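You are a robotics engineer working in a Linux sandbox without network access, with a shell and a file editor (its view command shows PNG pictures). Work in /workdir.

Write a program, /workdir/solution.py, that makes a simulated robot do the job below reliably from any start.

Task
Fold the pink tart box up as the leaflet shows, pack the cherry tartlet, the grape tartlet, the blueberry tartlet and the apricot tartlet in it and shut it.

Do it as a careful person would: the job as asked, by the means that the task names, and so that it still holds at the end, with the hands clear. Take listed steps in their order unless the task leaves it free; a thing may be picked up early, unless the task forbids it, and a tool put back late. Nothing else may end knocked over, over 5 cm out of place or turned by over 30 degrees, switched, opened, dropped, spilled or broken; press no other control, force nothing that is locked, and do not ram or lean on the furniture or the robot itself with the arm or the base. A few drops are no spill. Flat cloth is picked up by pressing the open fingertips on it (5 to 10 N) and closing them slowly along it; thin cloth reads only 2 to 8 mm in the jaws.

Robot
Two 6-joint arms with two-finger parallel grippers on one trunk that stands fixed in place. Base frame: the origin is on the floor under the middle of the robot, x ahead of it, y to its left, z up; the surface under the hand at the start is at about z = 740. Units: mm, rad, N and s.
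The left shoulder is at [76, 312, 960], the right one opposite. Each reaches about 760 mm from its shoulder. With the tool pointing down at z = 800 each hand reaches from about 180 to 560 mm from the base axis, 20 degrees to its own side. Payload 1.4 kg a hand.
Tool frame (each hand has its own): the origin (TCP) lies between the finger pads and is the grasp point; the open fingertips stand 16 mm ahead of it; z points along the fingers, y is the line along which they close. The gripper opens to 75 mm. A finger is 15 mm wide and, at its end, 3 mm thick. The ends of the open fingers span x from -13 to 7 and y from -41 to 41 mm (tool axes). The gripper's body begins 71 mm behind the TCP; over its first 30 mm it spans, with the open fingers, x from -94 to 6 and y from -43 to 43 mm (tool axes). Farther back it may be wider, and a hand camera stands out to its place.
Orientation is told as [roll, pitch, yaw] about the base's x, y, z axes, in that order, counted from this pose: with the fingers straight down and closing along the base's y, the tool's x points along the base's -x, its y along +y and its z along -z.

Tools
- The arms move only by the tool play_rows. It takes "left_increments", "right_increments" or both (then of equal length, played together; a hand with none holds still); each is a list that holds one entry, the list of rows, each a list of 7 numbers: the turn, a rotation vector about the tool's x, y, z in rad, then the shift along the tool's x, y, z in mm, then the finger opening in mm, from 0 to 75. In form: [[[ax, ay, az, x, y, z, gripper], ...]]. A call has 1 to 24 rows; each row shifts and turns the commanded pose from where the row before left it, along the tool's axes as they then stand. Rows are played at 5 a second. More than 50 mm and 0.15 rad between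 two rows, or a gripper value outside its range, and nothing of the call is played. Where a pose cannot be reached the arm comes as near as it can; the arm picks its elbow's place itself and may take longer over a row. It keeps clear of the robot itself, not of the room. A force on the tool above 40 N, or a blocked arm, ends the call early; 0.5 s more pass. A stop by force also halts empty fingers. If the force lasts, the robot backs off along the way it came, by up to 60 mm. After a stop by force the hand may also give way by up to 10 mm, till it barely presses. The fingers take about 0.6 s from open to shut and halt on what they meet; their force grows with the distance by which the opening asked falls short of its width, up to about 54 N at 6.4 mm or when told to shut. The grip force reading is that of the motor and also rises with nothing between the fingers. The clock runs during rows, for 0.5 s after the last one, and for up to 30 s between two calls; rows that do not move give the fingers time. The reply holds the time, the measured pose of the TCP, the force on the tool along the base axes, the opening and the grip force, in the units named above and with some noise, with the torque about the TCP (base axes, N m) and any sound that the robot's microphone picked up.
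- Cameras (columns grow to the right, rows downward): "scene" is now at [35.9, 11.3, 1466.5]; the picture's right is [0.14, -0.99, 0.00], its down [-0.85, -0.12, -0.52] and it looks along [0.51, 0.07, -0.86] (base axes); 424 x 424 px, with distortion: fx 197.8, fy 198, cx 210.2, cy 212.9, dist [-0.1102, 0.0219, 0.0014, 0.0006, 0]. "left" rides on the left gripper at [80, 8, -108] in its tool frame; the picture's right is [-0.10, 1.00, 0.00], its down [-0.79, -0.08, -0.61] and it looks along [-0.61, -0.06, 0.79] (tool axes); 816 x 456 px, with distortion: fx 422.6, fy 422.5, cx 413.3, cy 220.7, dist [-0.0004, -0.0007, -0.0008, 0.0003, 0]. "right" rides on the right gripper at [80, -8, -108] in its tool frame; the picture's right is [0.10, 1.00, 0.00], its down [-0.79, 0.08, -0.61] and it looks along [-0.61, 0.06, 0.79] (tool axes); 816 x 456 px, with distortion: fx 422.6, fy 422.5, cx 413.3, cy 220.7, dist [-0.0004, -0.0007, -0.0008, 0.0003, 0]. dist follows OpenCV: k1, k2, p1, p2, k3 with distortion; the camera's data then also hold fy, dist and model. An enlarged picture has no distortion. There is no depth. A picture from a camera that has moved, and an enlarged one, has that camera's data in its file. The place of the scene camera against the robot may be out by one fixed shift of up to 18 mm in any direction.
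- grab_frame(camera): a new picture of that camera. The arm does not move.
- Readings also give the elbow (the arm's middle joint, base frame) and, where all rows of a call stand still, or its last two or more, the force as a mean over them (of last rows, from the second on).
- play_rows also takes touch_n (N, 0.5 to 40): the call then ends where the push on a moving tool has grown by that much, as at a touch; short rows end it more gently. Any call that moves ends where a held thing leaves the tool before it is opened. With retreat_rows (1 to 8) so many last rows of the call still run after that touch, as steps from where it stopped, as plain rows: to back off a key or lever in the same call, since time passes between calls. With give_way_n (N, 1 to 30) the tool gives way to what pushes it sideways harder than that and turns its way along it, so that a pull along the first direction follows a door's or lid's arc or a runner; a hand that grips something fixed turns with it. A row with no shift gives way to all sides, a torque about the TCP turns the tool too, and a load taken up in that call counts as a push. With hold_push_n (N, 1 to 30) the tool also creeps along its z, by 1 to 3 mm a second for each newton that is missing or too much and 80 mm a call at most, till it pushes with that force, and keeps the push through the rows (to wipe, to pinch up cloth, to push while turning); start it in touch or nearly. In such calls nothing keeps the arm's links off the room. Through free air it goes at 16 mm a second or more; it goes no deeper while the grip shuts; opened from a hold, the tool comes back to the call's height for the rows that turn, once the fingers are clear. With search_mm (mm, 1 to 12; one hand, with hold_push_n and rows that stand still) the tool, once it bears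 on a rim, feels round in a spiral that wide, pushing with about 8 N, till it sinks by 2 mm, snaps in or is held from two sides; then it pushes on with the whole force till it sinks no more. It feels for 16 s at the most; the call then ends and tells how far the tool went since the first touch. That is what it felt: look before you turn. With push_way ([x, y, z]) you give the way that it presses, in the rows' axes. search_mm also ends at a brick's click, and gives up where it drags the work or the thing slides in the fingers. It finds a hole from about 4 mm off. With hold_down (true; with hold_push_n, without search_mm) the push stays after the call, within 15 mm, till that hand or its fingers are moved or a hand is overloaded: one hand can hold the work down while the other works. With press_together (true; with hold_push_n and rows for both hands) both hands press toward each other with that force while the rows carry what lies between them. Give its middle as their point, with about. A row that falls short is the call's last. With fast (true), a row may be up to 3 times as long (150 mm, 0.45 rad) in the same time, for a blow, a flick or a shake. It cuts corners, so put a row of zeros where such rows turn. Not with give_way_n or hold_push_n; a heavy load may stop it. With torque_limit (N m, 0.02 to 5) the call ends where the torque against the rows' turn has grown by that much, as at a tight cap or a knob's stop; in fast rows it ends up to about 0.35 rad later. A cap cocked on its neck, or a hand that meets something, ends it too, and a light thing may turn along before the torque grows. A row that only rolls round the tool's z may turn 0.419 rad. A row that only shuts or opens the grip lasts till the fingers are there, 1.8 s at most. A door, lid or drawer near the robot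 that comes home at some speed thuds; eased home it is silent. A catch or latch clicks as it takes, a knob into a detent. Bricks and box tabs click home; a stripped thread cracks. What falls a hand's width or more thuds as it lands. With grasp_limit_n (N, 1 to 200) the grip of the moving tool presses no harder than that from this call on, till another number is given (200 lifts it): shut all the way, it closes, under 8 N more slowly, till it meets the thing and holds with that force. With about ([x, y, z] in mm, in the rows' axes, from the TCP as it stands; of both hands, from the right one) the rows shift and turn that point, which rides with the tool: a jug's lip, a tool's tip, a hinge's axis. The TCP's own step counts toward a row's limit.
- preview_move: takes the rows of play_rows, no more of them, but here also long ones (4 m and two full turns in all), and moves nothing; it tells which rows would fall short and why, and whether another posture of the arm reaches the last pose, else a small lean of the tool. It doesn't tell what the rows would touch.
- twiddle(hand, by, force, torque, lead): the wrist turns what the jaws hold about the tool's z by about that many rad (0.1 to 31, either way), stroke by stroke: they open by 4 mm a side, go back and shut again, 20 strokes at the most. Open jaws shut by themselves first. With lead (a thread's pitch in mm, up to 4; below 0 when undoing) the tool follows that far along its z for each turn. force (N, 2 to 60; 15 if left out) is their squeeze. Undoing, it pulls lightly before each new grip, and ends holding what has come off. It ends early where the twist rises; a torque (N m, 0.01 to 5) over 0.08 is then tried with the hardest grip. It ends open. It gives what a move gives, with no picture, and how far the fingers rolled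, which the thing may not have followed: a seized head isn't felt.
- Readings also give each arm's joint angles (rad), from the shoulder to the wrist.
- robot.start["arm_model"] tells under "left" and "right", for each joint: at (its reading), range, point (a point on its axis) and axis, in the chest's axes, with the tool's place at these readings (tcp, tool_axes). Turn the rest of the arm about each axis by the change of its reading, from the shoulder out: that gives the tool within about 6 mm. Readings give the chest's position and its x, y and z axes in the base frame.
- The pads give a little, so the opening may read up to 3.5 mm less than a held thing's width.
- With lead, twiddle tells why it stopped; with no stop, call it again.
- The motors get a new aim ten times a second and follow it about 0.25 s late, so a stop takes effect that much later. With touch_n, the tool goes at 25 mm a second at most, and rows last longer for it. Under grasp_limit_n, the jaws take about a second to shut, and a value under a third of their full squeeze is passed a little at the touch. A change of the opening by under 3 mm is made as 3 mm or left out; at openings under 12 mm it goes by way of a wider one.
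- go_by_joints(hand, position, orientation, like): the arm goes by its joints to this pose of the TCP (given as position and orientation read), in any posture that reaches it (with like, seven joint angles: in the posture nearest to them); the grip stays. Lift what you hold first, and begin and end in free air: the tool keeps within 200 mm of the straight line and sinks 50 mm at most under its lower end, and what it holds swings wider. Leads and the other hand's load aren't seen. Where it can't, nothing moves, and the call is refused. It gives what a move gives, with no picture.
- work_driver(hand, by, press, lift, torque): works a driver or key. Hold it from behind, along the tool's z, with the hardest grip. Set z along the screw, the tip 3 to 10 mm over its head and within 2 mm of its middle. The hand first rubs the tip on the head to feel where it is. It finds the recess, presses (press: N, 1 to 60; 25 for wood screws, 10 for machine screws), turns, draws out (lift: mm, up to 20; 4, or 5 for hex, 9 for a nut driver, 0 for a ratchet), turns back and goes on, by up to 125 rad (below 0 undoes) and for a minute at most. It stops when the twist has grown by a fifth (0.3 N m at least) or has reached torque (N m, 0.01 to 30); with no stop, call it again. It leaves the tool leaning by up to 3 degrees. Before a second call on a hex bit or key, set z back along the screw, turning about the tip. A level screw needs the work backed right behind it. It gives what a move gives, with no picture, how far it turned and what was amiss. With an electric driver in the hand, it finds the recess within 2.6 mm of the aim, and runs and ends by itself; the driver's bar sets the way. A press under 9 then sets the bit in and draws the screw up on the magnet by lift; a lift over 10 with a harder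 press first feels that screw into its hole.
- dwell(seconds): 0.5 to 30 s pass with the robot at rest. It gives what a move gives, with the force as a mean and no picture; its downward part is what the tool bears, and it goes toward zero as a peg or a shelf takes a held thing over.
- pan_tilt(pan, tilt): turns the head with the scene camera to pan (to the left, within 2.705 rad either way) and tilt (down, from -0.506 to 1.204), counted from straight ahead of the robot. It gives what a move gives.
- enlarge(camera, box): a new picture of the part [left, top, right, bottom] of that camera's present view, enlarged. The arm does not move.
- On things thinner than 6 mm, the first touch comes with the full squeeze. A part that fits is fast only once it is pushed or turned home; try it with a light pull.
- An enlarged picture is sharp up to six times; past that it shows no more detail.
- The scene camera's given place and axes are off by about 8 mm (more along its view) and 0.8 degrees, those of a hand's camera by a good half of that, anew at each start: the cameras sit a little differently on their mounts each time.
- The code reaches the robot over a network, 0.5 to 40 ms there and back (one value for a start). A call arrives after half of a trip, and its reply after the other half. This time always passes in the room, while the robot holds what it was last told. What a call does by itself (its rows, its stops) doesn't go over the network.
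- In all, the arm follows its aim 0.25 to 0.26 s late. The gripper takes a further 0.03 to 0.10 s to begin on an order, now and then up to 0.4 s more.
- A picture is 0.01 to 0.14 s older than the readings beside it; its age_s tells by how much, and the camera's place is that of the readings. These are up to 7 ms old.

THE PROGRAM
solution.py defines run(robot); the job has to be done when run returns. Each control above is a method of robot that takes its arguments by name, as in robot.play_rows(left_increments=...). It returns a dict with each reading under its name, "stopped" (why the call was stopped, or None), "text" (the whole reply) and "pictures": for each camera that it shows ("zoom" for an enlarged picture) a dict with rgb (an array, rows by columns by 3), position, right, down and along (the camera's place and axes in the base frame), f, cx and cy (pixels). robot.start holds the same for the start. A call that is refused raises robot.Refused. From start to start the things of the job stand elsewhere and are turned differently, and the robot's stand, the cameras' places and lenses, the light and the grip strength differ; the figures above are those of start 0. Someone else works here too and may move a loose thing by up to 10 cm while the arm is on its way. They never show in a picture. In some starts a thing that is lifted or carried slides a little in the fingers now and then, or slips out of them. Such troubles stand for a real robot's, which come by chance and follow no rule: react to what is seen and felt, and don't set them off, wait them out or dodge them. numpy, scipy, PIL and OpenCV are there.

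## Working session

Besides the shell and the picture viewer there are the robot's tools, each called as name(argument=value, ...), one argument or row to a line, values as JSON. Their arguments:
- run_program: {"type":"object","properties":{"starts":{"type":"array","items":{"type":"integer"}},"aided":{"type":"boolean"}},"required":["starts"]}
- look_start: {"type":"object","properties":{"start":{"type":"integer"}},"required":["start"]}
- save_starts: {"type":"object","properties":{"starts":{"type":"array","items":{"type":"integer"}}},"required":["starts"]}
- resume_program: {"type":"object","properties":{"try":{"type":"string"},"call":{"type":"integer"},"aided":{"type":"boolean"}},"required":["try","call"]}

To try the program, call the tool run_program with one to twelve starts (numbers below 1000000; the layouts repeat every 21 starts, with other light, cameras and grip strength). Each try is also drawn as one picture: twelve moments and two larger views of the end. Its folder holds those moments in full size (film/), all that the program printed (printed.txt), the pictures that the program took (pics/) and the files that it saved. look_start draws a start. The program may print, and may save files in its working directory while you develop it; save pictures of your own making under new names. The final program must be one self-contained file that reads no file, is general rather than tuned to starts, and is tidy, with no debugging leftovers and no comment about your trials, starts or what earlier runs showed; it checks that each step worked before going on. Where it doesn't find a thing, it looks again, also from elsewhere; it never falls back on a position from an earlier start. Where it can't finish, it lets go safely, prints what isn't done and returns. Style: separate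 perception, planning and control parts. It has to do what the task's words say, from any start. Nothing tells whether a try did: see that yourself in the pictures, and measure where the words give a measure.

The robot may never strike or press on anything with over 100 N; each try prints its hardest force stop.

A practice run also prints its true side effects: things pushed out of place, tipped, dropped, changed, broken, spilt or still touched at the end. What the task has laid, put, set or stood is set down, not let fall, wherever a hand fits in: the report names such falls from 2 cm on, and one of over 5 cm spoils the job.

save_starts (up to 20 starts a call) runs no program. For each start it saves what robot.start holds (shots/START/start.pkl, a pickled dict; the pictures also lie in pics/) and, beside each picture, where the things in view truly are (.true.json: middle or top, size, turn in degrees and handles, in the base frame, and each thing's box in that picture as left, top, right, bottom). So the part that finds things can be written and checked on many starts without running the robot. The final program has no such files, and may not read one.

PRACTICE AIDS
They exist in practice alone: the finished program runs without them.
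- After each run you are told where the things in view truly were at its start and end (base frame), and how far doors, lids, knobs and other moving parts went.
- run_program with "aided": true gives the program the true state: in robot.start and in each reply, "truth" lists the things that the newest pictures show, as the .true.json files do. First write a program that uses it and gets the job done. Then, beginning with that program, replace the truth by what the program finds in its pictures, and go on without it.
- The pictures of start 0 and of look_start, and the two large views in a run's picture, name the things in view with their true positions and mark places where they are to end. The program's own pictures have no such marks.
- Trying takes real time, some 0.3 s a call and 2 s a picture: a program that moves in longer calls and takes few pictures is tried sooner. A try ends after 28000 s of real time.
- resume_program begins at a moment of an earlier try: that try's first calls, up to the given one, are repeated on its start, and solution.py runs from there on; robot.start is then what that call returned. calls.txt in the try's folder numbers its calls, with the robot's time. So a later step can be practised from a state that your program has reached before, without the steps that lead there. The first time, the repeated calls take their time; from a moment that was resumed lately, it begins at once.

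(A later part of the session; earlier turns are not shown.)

```bash
cd /workdir && cat src/e_job.py; echo ------; cat dev/e.py; echo ------; cat dev/dbg.py; echo -----; cat dev/marg.py; echo ----; cat dev/coll.py
```

```text
# ======================================================================================
# The job
# ======================================================================================

PARKED = {hand: pose(turn([0, -0.1, 0]) @ POINTING_DOWN, (230, s * 430, 950)) for hand, s in (("left", 1), ("right", -1))}
VIEWS = {"right": [((-90, -60, 190), (0.2, 0.05, -1), (-1, 0, 0)), ((-60, -60, 100), (0.1, 0.1, -1), (-1, 0, 0)),
                   ((-40, 0, 70), (0.3, 0.2, -1), (-0.3, -1, 0)), ((-60, -20, 70), (0.1, 0.3, -1), (-0.5, 1, 0))],
         "left": [((-70, 120, 190), (0.3, -0.4, -1), (-1, 0.3, 0)), ((-40, 100, 100), (0.3, -0.3, -1), (-1, 0.3, 0)),
                  ((-40, 70, 70), (0.3, -0.5, -1), (0, 1, 0)), ((-60, 80, 70), (0.4, -0.3, -1), (-1, -0.4, 0))]}


def settings(creases, low, high):
    """Candidate angles of creases that bend alike."""
    return [dict.fromkeys(creases, angle) for angle in np.arange(low, high, 0.035 / len(creases))]


class Job:
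    def __init__(self, robot):
        self.motion = Motion(robot)
        self.arms, self.tracker = self.motion.arms, self.motion.tracker
        self.eyes = Eyes(robot, self.arms, self.tracker)

    def at(self, place, z, x, point=TIP):
        return pointing(self.tracker.box(), place, z, x, point)

    def angle(self, *creases):
        return sum(self.tracker.angles()[crease] for crease in creases)

    def park(self, hand):
        self.motion.travel(hand, PARKED[hand])

    def recover(self, hand):
        """After a move that was cut short: let go, rise, and make the commanded pose known again."""
        self.motion.get_clear(hand, min(WIDEST, self.arms[hand].opening + 20))

    # ---- getting ready ----

    def find_box(self):
        for hand in HANDS:
            self.motion.jump(hand, self.motion.posture(hand, PARKED[hand]))
        for point in ((400, -40), (400, -300), (400, 300)):
            self.eyes.turn_head(point)
            if self.eyes.see_blank():
                return
        raise Failed("the flat box was not found")

    def calibrate(self, hand):
        """Learn an arm's errors from several views of the box."""
        for k, view in enumerate(VIEWS[hand]):
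            self.motion.travel(hand, self.at(*view), WIDEST)
            self.eyes.look(hand) if k else self.eyes.check_mount(hand)

    def slide_box(self, goal, within=10):
        """Draw the box over the table by two fingertips pressed on its base."""
        motion = self.motion
        for attempt in range(6):
            way = vec(*goal, TABLE) - self.tracker.box()[:3, 3]
            if np.linalg.norm(way) < within * (1 if attempt < 3 else 2):
                return
            flat = max(self.tracker.get("creases")) < 0.05
            first, above = (self.at((0, -62 if flat else -25, z), -EZ, -EX) for z in (3, 14))
            last = pose(position=1.25 * way + 4 * unit(way)) @ first
            motion.travel("right", above, WIDEST)
            motion.move("right", Step(first, speed=30), Step(first, push=-8 * EZ, rows=3),
                        Step(first, push=4 * unit(way) - 9 * EZ), Step(last, push=5 * unit(way) - 9 * EZ, speed=70, rows=2))
            after = motion.tool("right")
            motion.move("right", Step(pose(position=EZ * 3) @ after, rows=2), Step(pose(position=EZ * 90) @ after))
            if flat:
                self.park("right")
                if not self.eyes.see_blank():
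                    break
            else:
                self.tracker.box_may_move(3 + 0.15 * np.linalg.norm(way), 0.04, (*way[:2], 0))
                motion.travel("right", self.at(*VIEWS["right"][0]))
                self.eyes.look("right")
        raise Failed("the box could not be drawn into reach")

    # ---- folding with one hand ----

    def pinch_side(self, crease, along):
        """Which way round the right hand stands at a crease, and how far it can tilt there."""
        choices = []
        for side in (1, -1):
            pinch = Pinch(self.tracker.panels(), crease, along, side)
            for tilt in np.arange(0, 0.9, 0.04):
                q = self.motion.posture("right", pinch.tool(tilt, 60, -28, 3))
                if q is None or self.arms["right"].chain.margin(q) < 0.12:
                    break
                choices.append((tilt, self.arms["right"].chain.margin(q), side))
        if not choices:
            raise Failed(f"the {crease} is out of reach")
        steepest, _, side = max(choices)
        return side, steepest

    def prise(self, pinch, width, steepest):
        """Pinch a flat panel between its edge and a fingertip at its crease, and tilt it up."""
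        motion, arm, press, top = self.motion, self.arms["right"], 19, min(steepest, 0.7)
        opening = min(WIDEST, width + 21)
        motion.move("right", pinch.step(-0.05, opening, -13, 14, speed=60), pinch.step(-0.06, opening, -13, 2, speed=20),
                    pinch.step(-0.06, opening, -13, press=press, moment=-0.15, rows=3))
        motion.move("right", pinch.step(-0.06, opening - 8, -9, press=press, moment=-0.15, grip=0, rows=7), grasp_limit_n=20)
        opening = arm.opening
        x = apply(np.linalg.inv(pinch.frame) @ motion.tool("right"), pinch.foot(opening))[0]
        motion.move("right", pinch.step(top, opening, x, 5, press, grip=opening - 12, rows=6))
        self.leave(pinch, top, x, press)

    def lift(self, pinch, width, rest, steepest):
        """Take a panel that stands off the table by its edge, and carry it as far as the hand can tilt."""
        motion, press, foot = self.motion, 18, widest_foot(width, rest)
        first = np.clip((width * np.sin(rest) - 12) / WIDEST, -0.03, 0.1)
        tilts = np.linspace(first + 0.06, min(steepest, 0.7), 6)
        least = max(foot * np.cos(tilts[-1]) - 4, 14)
        motion.move("right", *self.descent(pinch, first, foot), pinch.step(first, WIDEST, -foot, press=press, rows=3))
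        motion.move("right", pinch.step(first, WIDEST - 5, -foot, press=press, grip=least, rows=3),
                    *(pinch.step(tilt, opening, 2 - foot, press=press, moment=0.4 * tilt, grip=least)
                      for tilt, opening in zip(tilts, plan_lift(width, rest, foot - 2, tilts))), grasp_limit_n=11)
        self.leave(pinch, tilts[-1], 2 - foot, press)

    def flatten(self, pinch, crease, width, rest, bend):
        """Lay a raised panel over onto the card."""
        motion, press, foot = self.motion, 18, widest_foot(width, rest)
        rows = plan_flatten(width, rest, foot, bend)
        motion.move("right", *self.descent(pinch, 0.06, foot), pinch.step(0.06, WIDEST, -foot, press=press, rows=3))
        motion.move("right", *(pinch.step(tilt, opening, -foot, press=press, grip=grip,
                                          moment=crease_moment(crease, angle, rest) * (1 + foot * np.cos(angle) / lever))
                               for (tilt, opening, angle, lever), grip in zip(rows, in_steps([row[1] for row in rows], WIDEST))))
        motion.call("dwell", seconds=5)
        motion.move("right", *(pinch.step(tilt, opening + 6, -foot, press=press) for tilt, opening, angle, _ in rows[-2::-2] if angle > 1.9),
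                    pinch.step(0.3, WIDEST, -foot, press=press, rows=3), *self.ascent(pinch, 0.3, -foot))

    def descent(self, pinch, tilt, foot):
        return [pinch.step(tilt, WIDEST, 5 - foot, 18, speed=70), pinch.step(tilt, WIDEST, 3 - foot, 9, speed=30),
                pinch.step(tilt, WIDEST, -foot, 3, speed=20)]

    def ascent(self, pinch, tilt, x):
        return [pinch.step(tilt, WIDEST, x, 6, rows=2), pinch.step(tilt, WIDEST, x + 3, 16), pinch.step(0, WIDEST, x + 3, 70, speed=120)]

    def leave(self, pinch, tilt, x, press):
        """Let a panel spring back while the foot still holds the card down, then rise."""
        opening = self.arms["right"].opening
        self.motion.move("right", pinch.step(tilt, opening + 6, x, press=press, grip=min(WIDEST, opening + 16), rows=2),
                         pinch.step(tilt / 2, WIDEST, x, press=press, rows=3), *self.ascent(pinch, tilt / 2, x), grasp_limit_n=200)

    def crease(self, creases, along, width, wanted, enough):
        """Bend a panel in stages until it rests at about the wanted angle."""
        candidates, crease = (), creases[0]
        for _ in range(12):
            side, steepest = self.pinch_side(crease, along)
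            self.motion.travel("right", Pinch(self.tracker.panels(), crease, along, side).tool(0, WIDEST, -22, 78), WIDEST)
            self.eyes.look("right", candidates)
            rest, pinch = self.angle(*creases), Pinch(self.tracker.panels(), crease, along, side)
            if rest > enough:
                return
            try:
                if rest < 0.1:
                    self.prise(pinch, width, steepest)
                elif rest < 0.9:
                    self.lift(pinch, width, rest, steepest)
                else:
                    self.flatten(pinch, crease, width, rest, bend_for(wanted - 0.12))
            except Failed as trouble:
                print(f"{crease}: {trouble}")
                self.recover("right")
            self.tracker.box_may_move(6, 0.04)
            candidates = settings(creases, rest / len(creases) - 0.2, 2.1 / len(creases))
        raise Failed(f"the {crease} does not stay up")

    # ---- folding with both hands ----

    def placed(self, place, rotation, point=TIP):
        return self.tracker.box() @ pose(rotation, np.asarray(place, float) - rotation @ point)

    def hold(self, hand, place, rotation):
        """Press the card onto the table with shut fingers."""
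        above, down = (self.placed((*place, z), rotation) for z in (16, 3))
        self.motion.travel(hand, above, 0)
        self.motion.move(hand, Step(down, speed=30), Step(down, push=-20 * EZ, rows=4))

    def let_go(self, hand):
        tool = self.motion.tool(hand)
        self.motion.move(hand, Step(pose(position=EZ * 3) @ tool, rows=3), Step(pose(position=EZ * 75) @ tool))

    def press_side(self, side, rotation):
        """Sweep a raised side wall over with the right hand's shut fingers and press its crease."""
        motion, outward = self.motion, np.sign(PANELS[side].middle[0]) * EX
        motion.travel("right", self.placed((HALF_WIDTH + 50) * outward + (0, -20, 75), rotation), 0)
        self.eyes.look("right")
        steps = plan_sweep(self.tracker.box(), self.tracker.angles(), [side], ((HALF_WIDTH + 37) * outward[0], -20), lambda _: rotation, 2.85)
        first = self.shifted(steps[0].tool, 10 * outward)
        motion.move("right", Step(self.shifted(first, 40 * EZ)), Step(first, speed=70))
        reached = motion.follow("right", steps, 24, 4)
        motion.call("dwell", seconds=4)
        motion.retrace("right", steps[-9:len(reached)])
        tool = motion.aim("right")
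        motion.move("right", Step(self.shifted(tool, 14 * outward)), Step(self.shifted(tool, 20 * outward + 50 * EZ)))
        self.eyes.look("right", settings([side], 1.0, 1.9))

    def side_pose(self, side, angle, height=14):
        return astride(self.tracker.box(), side, angle, -45, height, -0.3, 1)

    def grip_side(self, side, angle):
        """Take a side wall between the right hand's jaws and hold it at an angle."""
        self.motion.travel("right", self.side_pose(side, angle, 75), 50)
        self.motion.move("right", Step(self.side_pose(side, angle), speed=70))
        self.motion.settle("right", self.side_pose(side, angle))
        self.motion.move("right", Step(self.side_pose(side, angle), 0, rows=7), grasp_limit_n=30)

    def leave_side(self, side):
        """Set the gripped side wall upright and let go."""
        self.motion.move("right", Step(self.side_pose(side, 1.62), rows=3), Step(self.side_pose(side, 1.62), 14, rows=2),
                         Step(self.side_pose(side, 1.62), 45, rows=2), Step(self.side_pose(side, 1.57, 80)), grasp_limit_n=200)

    def turn_ear(self, hand, ear, rotation):
        motion, candidates = self.motion, ()
        for _ in range(4):
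            motion.travel(hand, plan_ear(self.tracker.box(), self.tracker.angles(), ear, rotation, 2.65)[0][0].tool, 0)
            self.eyes.look(hand, candidates)
            if self.angle(ear) > 1.2:
                return
            approach, push, leave = plan_ear(self.tracker.box(), self.tracker.angles(), ear, rotation, 2.65)
            motion.move(hand, *approach)
            motion.follow(hand, push, 10)
            motion.call("dwell", seconds=3)
            motion.move(hand, *leave)
            self.tracker.box_may_move(2, 0.02)
            candidates = settings([ear], self.angle(ear) - 0.2, 1.9)
        raise Failed(f"the {ear} does not stay in")

    def shifted(self, tool, way):
        """A pose moved by a way that is told in box axes."""
        return pose(position=self.tracker.box()[:3, :3] @ way) @ tool

    def look_at_start(self, hand, plan, above=70):
        """Look from above the start of a plan, and plan anew."""
        self.motion.travel(hand, self.shifted(plan()[0].tool, EZ * above), plan()[0].opening)
        self.eyes.look(hand)
        return plan()

    def back_out(self, steps):
        """Take the left hand back through steps and away from the front wall."""
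        self.motion.retrace("left", steps)
        tool = self.motion.aim("left")
        self.motion.move("left", Step(self.shifted(tool, vec(0, 50, 3))), Step(self.shifted(tool, vec(0, 50, 80))))

    def crease_front(self):
        motion = self.motion
        self.hold("right", (0, -35), leaning(-0.35))
        steps = self.look_at_start("left", lambda: plan_raise(self.tracker.box(), self.tracker.angles(), 1.5))
        motion.move("left", Step(steps[0].tool, speed=60))
        motion.follow("left", steps[:-1], 10)
        motion.follow("left", steps[-1:], 10, 3)
        motion.call("dwell", seconds=3)
        motion.move("left", Step(self.placed((0, 150, 36), leaning(0.9))), Step(self.placed((0, 180, 90), leaning(0.7))))
        self.let_go("right")
        self.eyes.look("left", settings(["front"], 0, 1.2))

    def roll_front(self):
        motion = self.motion
        self.hold("right", (0, -35), leaning(-0.35))
        steps = self.look_at_start("left", lambda: plan_roll(self.tracker.box(), self.tracker.angles()))
        motion.move("left", Step(steps[0].tool, speed=60))
        reached = motion.follow("left", steps, 12, 7)
        if len(reached) == len(steps):
            last = self.placed((0, 83, 18), leaning(0, 0.4))
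            motion.move("left", Step(last, 0, rows=8), grasp_limit_n=25)
            motion.move("left", Step(last, 0, -12 * EZ, rows=4))
            motion.move("left", Step(last, 0, -12 * EZ, rows=4), grasp_limit_n=200)
            motion.move("left", Step(last, 30, rows=4))
            motion.move("left", Step(pose(position=EZ * 70) @ last))
        else:
            self.back_out(steps[len(reached) // 2:len(reached) + 1])
        self.eyes.look("left")
------
def prep(J):
    J.find_box(); J.calibrate('right')
    if type(J.R.r).__name__=='Fake': J.tracker.x[J.tracker.part['box'][:2]]=[400,-195]
    J.slide_box((403,-195)); J.park('right'); J.calibrate('left')
def sides(J):
    J.hold('left',(0,168),leaning(0.5))
    for s in ('near','far'): J.crease([s+' side'],0,48.8,1.63,1.5)
    J.let_go('left')
def ears(J):
    J.R.verbose=True
    if J.angle('near side')<1.45:
        J.park('right'); J.hold('left',(0,60),leaning(0.55,0.2)); J.press_side('near side',leaning(-0.15,0.2,-1.2)); J.press_side('far side',leaning(-0.2)); J.let_go('left'); mark(J,'deep')
    J.R.verbose=True
    for s,rot in (('near',leaning(0.5,0,-0.6)),('far',leaning(0.55,0.35))):
        J.grip_side(s+' side',1.5); J.turn_ear('left',s+' front ear',lambda a: rot); J.leave_side(s+' side')
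def inner(J):
    J.R.verbose=False
    J.park('left'); J.crease(['rim','inner'],-16,54.3,1,0.3)
def pre(J):
    J.R.verbose=True; J.crease_front()
def roll(J):
    J.R.verbose=True; J.roll_front()
STAGES=[prep,sides,ears,inner,pre,roll]
def exp(J,n):
    for k in range(getattr(J,'stage',0),len(STAGES)):
        STAGES[k](J); J.stage=k+1; mark(J,STAGES[k].__name__)
------


# ---- development only ----
import pickle, time, os, builtins, sys, traceback
def print(*a):
    with open('out.txt','a') as f: builtins.print(*a,file=f)
TN={'near side':'right side','far side':'left side','near front ear':'right front ear','far front ear':'left front ear','near back ear':'right back ear','far back ear':'left back ear','front':'front wall','rim':'wall top','inner':'inner wall','back':'back wall','lid':'lid','flap':'lid flap','near wing':'right lid wing','far wing':'left lid wing'}
AID=True
def ab(n): return ''.join(w[0] for w in n.split()).upper() if ' ' in n else n
class Log:
    def __init__(s,robot):
        s.r=robot; s.log=[]; s.start=robot.start; s.Refused=robot.Refused; s.truth={}; s.clock=0; s.n=0; s.take(robot.start); s.said={}; s.verbose=False; s.last={}
    def take(s,r):
        s.now={t['name']:t for t in r.get('truth') or []}; s.truth.update(s.now); s.clock=r.get('clock',s.clock); s.last=r
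    def __getattr__(s,n):
        f=getattr(s.r,n)
        def g(**k):
            r=f(**k); s.take(r); s.n+=1
            s.log.append((n,k,{a:b for a,b in r.items() if a not in('pictures','text')}))
            for a in r:
                if 'sound' in a or 'heard' in a or 'click' in a: print('   SOUND',s.n,a,r[a])
            return r
        return g
    def ang(s,k):
        t=s.truth.get('pink tart box '+TN[k]); return t['now'] if t else np.nan
    def tr(s,full=False):
        """what changed in the truth"""
        b=s.now.get('pink tart box'); o=''
        if b:
            t=f"({b['centre'][0]:.0f},{b['centre'][1]:.0f},{b['centre'][2]-740:.0f})y{(b['yaw']%360)-180:.0f}"+(f"t{b['tilt']}" if b['tilt'] else '')
            if full or t!=s.said.get('box'): o=t+' '
            s.said['box']=t
        for k,v in TN.items():
            t=s.now.get('pink tart box '+v)
            if t and (abs(t['now']-s.said.get(k,0))>0.9 or full and abs(t['now'])>1): o+=f"{ab(k)}={t['now']:.0f} "; s.said[k]=t['now']
        return o
def overlay(T,cam,name):
    im=np.ascontiguousarray(cam.rgb.copy()); f=T.last_fit
    for p,ok in zip(f['pixels'],f['fits']): cv2.circle(im,tuple(np.round(p).astype(int)),1,(0,255,0) if ok else (0,0,255),-1)
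    cv2.imwrite(name+'.jpg',im[...,::-1],[cv2.IMWRITE_JPEG_QUALITY,88])
def caller():
    for f in traceback.extract_stack()[::-1]:
        if f.name not in ('caller','play','move','follow','fit','look','look_from_head','check_mount','dplay','dfit'): return f.name
def state_of(J):
    return dict(T={k:v for k,v in J.tracker.__dict__.items() if k not in('chains','see_fingers')},arms={h:{k:v for k,v in a.__dict__.items() if k!='chain'} for h,a in J.arms.items()},wide=J.eyes.wide and J.eyes.wide.__dict__,
                chains={h:a.chain.__dict__ for h,a in J.arms.items()},job={k:v for k,v in J.__dict__.items() if k not in('motion','arms','tracker','eyes','R')})
def restore(J,s):
    J.tracker.__dict__.update(s['T']); J.__dict__.update(s['job'])
    for h,a in J.arms.items(): a.__dict__.update(s['arms'][h]); a.chain.__dict__.update(s['chains'][h])
    J.eyes.wide=Camera.__new__(Camera); J.eyes.wide.__dict__.update(s['wide'])
def mark(J,tag=''):
    R=J.R; pickle.dump(dict(state_of(J),n=R.n,truth=R.truth,clock=R.clock),open(f'cp{R.n}.pkl','wb')); print(f'== CP {R.n} t={R.clock:.0f} {tag} | {R.tr(True)}')
def resumed(J):
    """load the checkpoint that belongs to this moment"""
    import glob
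    R=J.R
    if R.clock<1: return None
    for f in sorted(glob.glob('/workdir/runs/*/cp*.pkl'),reverse=True):
        s=pickle.load(open(f,'rb'))
        if abs(s['clock']-R.clock)<0.35 and abs(s['arms']['right']['opening']-R.start['right_opening'])<1 and np.abs(np.array(R.start['right_joint angles'])[Chain.USED]-s['arms']['right']['motors']).max()<0.004:
            restore(J,s); R.n=s['n']; R.truth={**s['truth'],**R.truth}; print('resumed',f); return s['n']
    raise SystemExit('no checkpoint')
def instrument(J,R):
    J.R=R; M,E,T=J.motion,J.eyes,J.tracker; play,fit=M.play,E.fit; dry=type(R.r).__name__=='Fake'
    def dplay(tracks,free=False,**k):
        try: play(tracks,free,**k)
        finally:
            t=R.tr()
            if (not free and R.verbose) or ('=' in t):
                o=f'#{R.n} {caller()}'
                for h in tracks:
                    a=M.arms[h]; Bi=np.linalg.inv(T.box()); to=Bi@M.tool(h); w=a.opening
                    tips=sorted((apply(to,TIP+s*EY*w/2) for s in (1,-1)),key=lambda p:np.linalg.norm(p[:2]-[0,-100]))
                    f=lambda v:'['+' '.join(f'{x:.0f}' for x in v)+']'
                    o+=f" {h[0]}"+(f(tips[0])+f(tips[1]) if w>8 else f(apply(to,TIP)))+f" e{f(apply(to,TIP)-apply(Bi@M.aim(h),TIP))} F{f(a.force)} g{w:.0f}/{R.last.get(h+'_grip_force',0):.0f}"
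                print(o,'|',t)
    def dfit(cam,source,candidates=()):
        if dry:
            for k in (candidates[0] if candidates else ()): T.expect(k,DRY(k,T.angles()[k]),0.01)
            return 1,100
        pickle.dump(dict(state_of(J),cam=dict(cam.__dict__,rgb=cv2.imencode('.png',cam.rgb)[1]),source=source,candidates=candidates,truth={k:R.ang(k) for k in TN},box=R.truth.get('pink tart box')),open(f'look{R.n:04d}.pkl','wb'))
        if AID and R.truth:
            for k in TN:
                if np.isfinite(R.ang(k)) and abs(np.degrees(T.angles()[k])-R.ang(k))>1.5: T.expect(k,np.radians(R.ang(k)),0.015)
            tb=R.truth['pink tart box']; now=vec(*tb['centre'][:2],np.radians(tb['yaw']%360-180)); off=getattr(J,'gauge',None); idx=T.part['box'][[0,1,5]]
            if off is not None and np.abs(now+off-T.x[idx]).dot([1,1,100])>6: T.x[idx]=now+off
            r=fit(cam,source,()); J.gauge=T.x[idx]-now
        else: r=fit(cam,source,candidates)
        if 1:
            overlay(T,cam,f'o{R.n:04d}_{source}'); b=T.get('box')
        bad=' '.join(f'{ab(k)}={np.degrees(v):.0f}/{R.ang(k):.0f}' for k,v in T.angles().items() if (candidates and k in candidates[0]) or abs(np.degrees(v)-R.ang(k))>3)
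        tb=R.truth.get('pink tart box'); e=f"err({b[0]-tb['centre'][0]:.0f},{b[1]-tb['centre'][1]:.0f},{np.degrees(b[5])-(tb['yaw']%360-180):.0f})" if tb else f'est({b[0]:.0f},{b[1]:.0f},{np.degrees(b[5]):.0f})'
        print(f'  look#{R.n} {source[0]} {r[0]:.2f} {r[1]} {e} {bad}'+(' score' if candidates else ''))
        return r
    M.play,E.fit=dplay,dfit
    if dry: T.see_fingers=lambda *a: 1
def DRY(k,a): return min(1.62,a*2+0.25)
def run(robot):
    np.set_printoptions(precision=2,suppress=True,linewidth=200)
    R=Log(robot); J=Job(R); instrument(J,R)
    try: exp(J,resumed(J))
    except Failed as e:
        print('FAILED',e,[f.name+':'+str(f.lineno) for f in traceback.extract_tb(e.__traceback__)][1:]); 
        if type(robot).__name__=='Fake': raise
    finally: pickle.dump(R.log,open('log.pkl','wb')); print('END',R.n,R.clock,R.tr(True))
-----
"""joint margins of plans: exec after import"""
import sys,runpy,pickle,numpy as np
sys.path.insert(0,'/workdir/dev'); import dry
G=runpy.run_path('/workdir/solution.py'); globals().update(G); del print
np.set_printoptions(precision=2,suppress=True,linewidth=200)
F=dry.Fake(3,G); J=Job(F); M=J.motion; T=J.tracker
def setbox(x,y,yaw=0): T.x[T.part['box'][[0,1,5]]]=[x,y,np.radians(yaw)]
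def margin(hand,steps):
    """least joint margin (with the push), the joint, least x of the hand's parts"""
    ch=M.arms[hand].chain; q=None; worst=(9,0); lx=999
    for s in steps:
        q0,miss=T.solve(hand,s.tool,ch.guess(s.tool) if q is None else q)
        if q is None: q0,miss=T.solve(hand,s.tool,(q0+np.pi)%(2*np.pi)-np.pi)
        q=q0
        if miss>1: return 'far'
        c=q+ch.torques(q,s.push[:3],TIP,s.push[3:])/STIFFNESS
        m=np.minimum(np.minimum(q,c)-ch.low,ch.high-np.maximum(q,c)); worst=min(worst,(round(m.min(),2),int(m.argmin())))
        lx=min(lx,min(p[:,0].min()-r for p,r in robot_shapes(ch.forward(c),ch.links(c)[1],s.opening or 0)[:4]))
    return f'{worst[0]:.2f}j{worst[1]}x{lx:.0f}'
BOXES=[(398,-190,0),(385,-200,5),(410,-200,-5),(410,-180,5),(385,-180,-5)]
def over(hand,plan,label=''):
    o=[]
    for b in BOXES: setbox(*b); o.append(margin(hand,plan()))
    print(label,*o)
from scipy.spatial import ConvexHull
def cloud_of(hand,tool,opening):
    ch=M.arms[hand].chain; q=M.posture(hand,tool)
    if q is None: return None
    out=[]
    for c,pad in robot_shapes(tool,ch.links(q)[1],opening):
        w=np.random.RandomState(0).dirichlet(np.full(len(c),0.15),150); out.append((np.vstack([c,w@c]),pad))
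    return out
def apart(lsteps,rsteps):
    """least distance between the arms"""
    from scipy.spatial.distance import cdist
    best=(999,)
    for a in lsteps:
        A=cloud_of('left',a.tool,a.opening or 0)
        for b in rsteps:
            B=cloud_of('right',b.tool,b.opening or 0)
            if A is None or B is None: return 'far'
            best=min(best,min((round(cdist(p,r).min()-u-v),i,j) for i,(p,u) in enumerate(A) for j,(r,v) in enumerate(B)))
    return best
----
"""closest approach between panels: exec after marg.py"""
def slab_points(name,sp=1.0):
    o=PANELS[name].outline; P=np.vstack([np.linspace(a,b,int(np.linalg.norm(b-a)/sp)+2) for a,b in zip(o,np.roll(o,-1,0))])
    return np.vstack([np.c_[P,np.full(len(P),z)] for z in (0,1.5,3)])
SL={n:slab_points(n) for n in PANELS}
def gap(poses,a,b):
    best=(99,)
    for u,v in ((a,b),(b,a)):
        W=apply(poses[u],SL[u]); L=apply(np.linalg.inv(poses[v]),W)
        do=PANELS[v].outside(L); dz=np.abs(L[:,2]-1.5)-1.5
        d=np.where((do>0)&(dz>0),np.hypot(do,dz),np.maximum(do,dz)); i=d.argmin()
        if d[i]<best[0]: best=(round(float(d[i]),1),W[i].round(0).tolist(),u+' edge')
    return best
def state(**k):
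    n={'S':'far side','E':'far front ear','BE':'far back ear','W':'far wing'}
    return fold(np.eye(4),{n.get(a,a):np.radians(v) for a,v in k.items()})
```

```bash
cd /workdir && ls runs/047_start12 | head -80 | tr '\n' ' '; ls runs/047_start12/film; ls tmp | tr '\n' ' '; cut -c1-150 runs/047_start12/out.txt | tail -40
```

```text
calls.txt cp208.pkl film film.png log.pkl look0166.pkl look0182.pkl look0191.pkl look0207.pkl look0211.pkl look0217.pkl look0223.pkl look0228.pkl look0233.pkl look0238.pkl look0243.pkl look0248.pkl look0253.pkl look0258.pkl look0263.pkl look0268.pkl o0166_left.jpg o0182_left.jpg o0191_left.jpg o0207_left.jpg o0211_right.jpg o0217_right.jpg o0223_right.jpg o0228_right.jpg o0233_right.jpg o0238_right.jpg o0243_right.jpg o0248_right.jpg o0253_right.jpg o0258_right.jpg o0263_right.jpg o0268_right.jpg out.txt pics printed.txt solution.py 00_207s.png
01_222s.png
02_249s.png
03_263s.png
04_278s.png
05_311s.png
06_328s.png
07_367s.png
08_388s.png
09_411s.png
10_457s.png
11_474s.png
a.png b.png cal.pkl dry scenes0.png scenes1.png t.py #203 turn_ear l[54 49 29] e[-0 -2 1] F[-5 6 3] g0/42 | (400,-182,2)y0 FFE=152 
#205 turn_ear l[48 97 81] e[5 -3 2] F[1 -1 -3] g0/42 | (400,-182,1)y0 FS=86 FFE=87 
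  look#207 l 0.00 0 err(3,-5,-0) FFE=87/87 score
#208 leave_side r[61 -45 82][106 -45 83] e[2 0 1] F[0 0 -2] g46/0 | (400,-182,2)y0 FS=91 FBE=-14 
== CP 208 t=343 ears | (400,-182,2)y0 NS=91 FS=91 NFE=87 FFE=87 NBE=-16 FBE=-14 
  look#211 r 0.83 59 err(4,-3,-0) 
#214 prise r[-10 138 4][-14 175 32] e[4 -0 -7] F[-3 4 16] g47/0 | (400,-180,2)y0 FFE=94 rim=4 
#215 leave r[-10 143 72][-11 218 74] e[5 6 3] F[-4 -4 1] g75/0 | (402,-182,2)y0 FFE=87 
  look#217 r 0.88 61 err(3,-2,-0) rim=4/4 inner=-0/-1 score
#220 prise r[-10 140 5][-13 177 33] e[4 2 -5] F[-1 5 17] g46/0 | (404,-181,2)y1 FFE=93 rim=22 inner=20 
#221 leave r[-12 143 74][-12 218 76] e[4 6 5] F[-5 -3 1] g75/0 | (405,-190,2)y2 FFE=87 rim=4 inner=3 
  look#223 r 0.80 59 err(4,-2,0) rim=4/4 inner=3/3 score
#225 lift r[-13 128 10][-17 163 37] e[1 0 -0] F[-5 4 18] g45/0 | (406,-190,2)y2 FFE=95 rim=6 
#226 leave r[-10 130 73][-10 205 75] e[6 6 4] F[-5 -3 0] g75/0 | (415,-197,2)y0 FFE=87 
  look#228 r 0.70 50 err(5,-3,-0) rim=6/6 inner=3/4 score
#230 lift r[-17 127 14][-21 169 48] e[-3 3 7] F[-5 2 20] g54/0 | (416,-197,2)y0 inner=5 
  look#233 r 0.74 54 err(6,-3,0) rim=6/6 inner=5/5 score
#235 lift r[-14 127 10][-18 166 41] e[-0 2 2] F[-4 3 18] g50/0 | (426,-203,2)y1 FFE=97 rim=7 
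#236 leave r[-10 130 75][-10 204 77] e[6 6 6] F[-5 -3 1] g75/0 | (432,-207,2)y0 FFE=87 
  look#238 r 0.62 42 err(4,-4,-0) rim=6/7 inner=5/4 score
#240 lift r[-12 131 10][-16 166 38] e[2 4 1] F[-5 4 16] g46/0 | (433,-209,2)y0 FFE=89 
#241 leave r[-11 129 73][-11 204 75] e[5 6 4] F[-6 -3 1] g75/0 | (440,-215,2)y-1 FFE=87 
  look#243 r 0.68 46 err(5,-4,0) rim=8/8 inner=5/5 score
  look#248 r 0.75 55 err(6,-4,-0) rim=8/8 inner=5/5 score
#250 lift r[-14 130 10][-18 169 41] e[-0 6 2] F[-4 5 19] g50/0 | (447,-219,1)y-1 FFE=88 
#251 leave r[-12 128 74][-12 203 75] e[4 5 4] F[-5 -4 1] g75/0 | (453,-225,2)y-2 FFE=87 
  look#253 r 0.69 48 err(7,-3,-0) rim=8/8 inner=5/5 score
#255 lift r[-14 126 10][-18 164 39] e[-0 1 1] F[-5 3 16] g48/0 | (454,-227,2)y-2 FFE=95 
#256 leave r[-14 126 74][-14 200 74] e[2 2 4] F[-5 -3 1] g75/0 | (462,-235,2)y-4 FFE=87 
  look#258 r 0.72 52 err(5,-3,-1) rim=8/8 inner=5/5 score
#260 lift r[-8 128 9][-13 164 38] e[6 2 0] F[-4 3 15] g46/0 | (466,-239,1)y-5 FFE=88 
#261 leave r[-8 131 74][-8 205 76] e[8 7 5] F[-6 -4 -0] g75/0 | (471,-247,2)y-6 FFE=87 
  look#263 r 0.76 56 err(6,-3,-0) rim=8/8 inner=5/5 score
#265 lift r[-13 125 8][-18 165 38] e[1 1 0] F[-3 2 17] g50/0 | (472,-249,2)y-6 FFE=96 
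#266 leave r[-11 128 74][-11 202 74] e[5 4 4] F[-9 -5 0] g75/0 | (477,-255,2)y-7 FFE=87 
  look#268 r 0.78 53 err(4,-5,-0) rim=8/8 inner=5/5 score
#270 lift r[-8 130 9][-11 156 30] e[6 -1 -4] F[-3 3 17] g34/0 | (480,-257,2)y-8 FFE=89 
#271 leave r[-7 132 74][-8 206 76] e[8 8 5] F[-7 -4 0] g75/0 | (487,-266,2)y-9 FFE=87 
FAILED the rim does not stay up ['exp:1568', 'inner:1560', 'crease:1331']
END 271 473.6 (487,-266,2)y-9 NS=91 FS=91 NFE=86 FFE=87 NBE=-17 FBE=-14 rim=8 inner=5 
```

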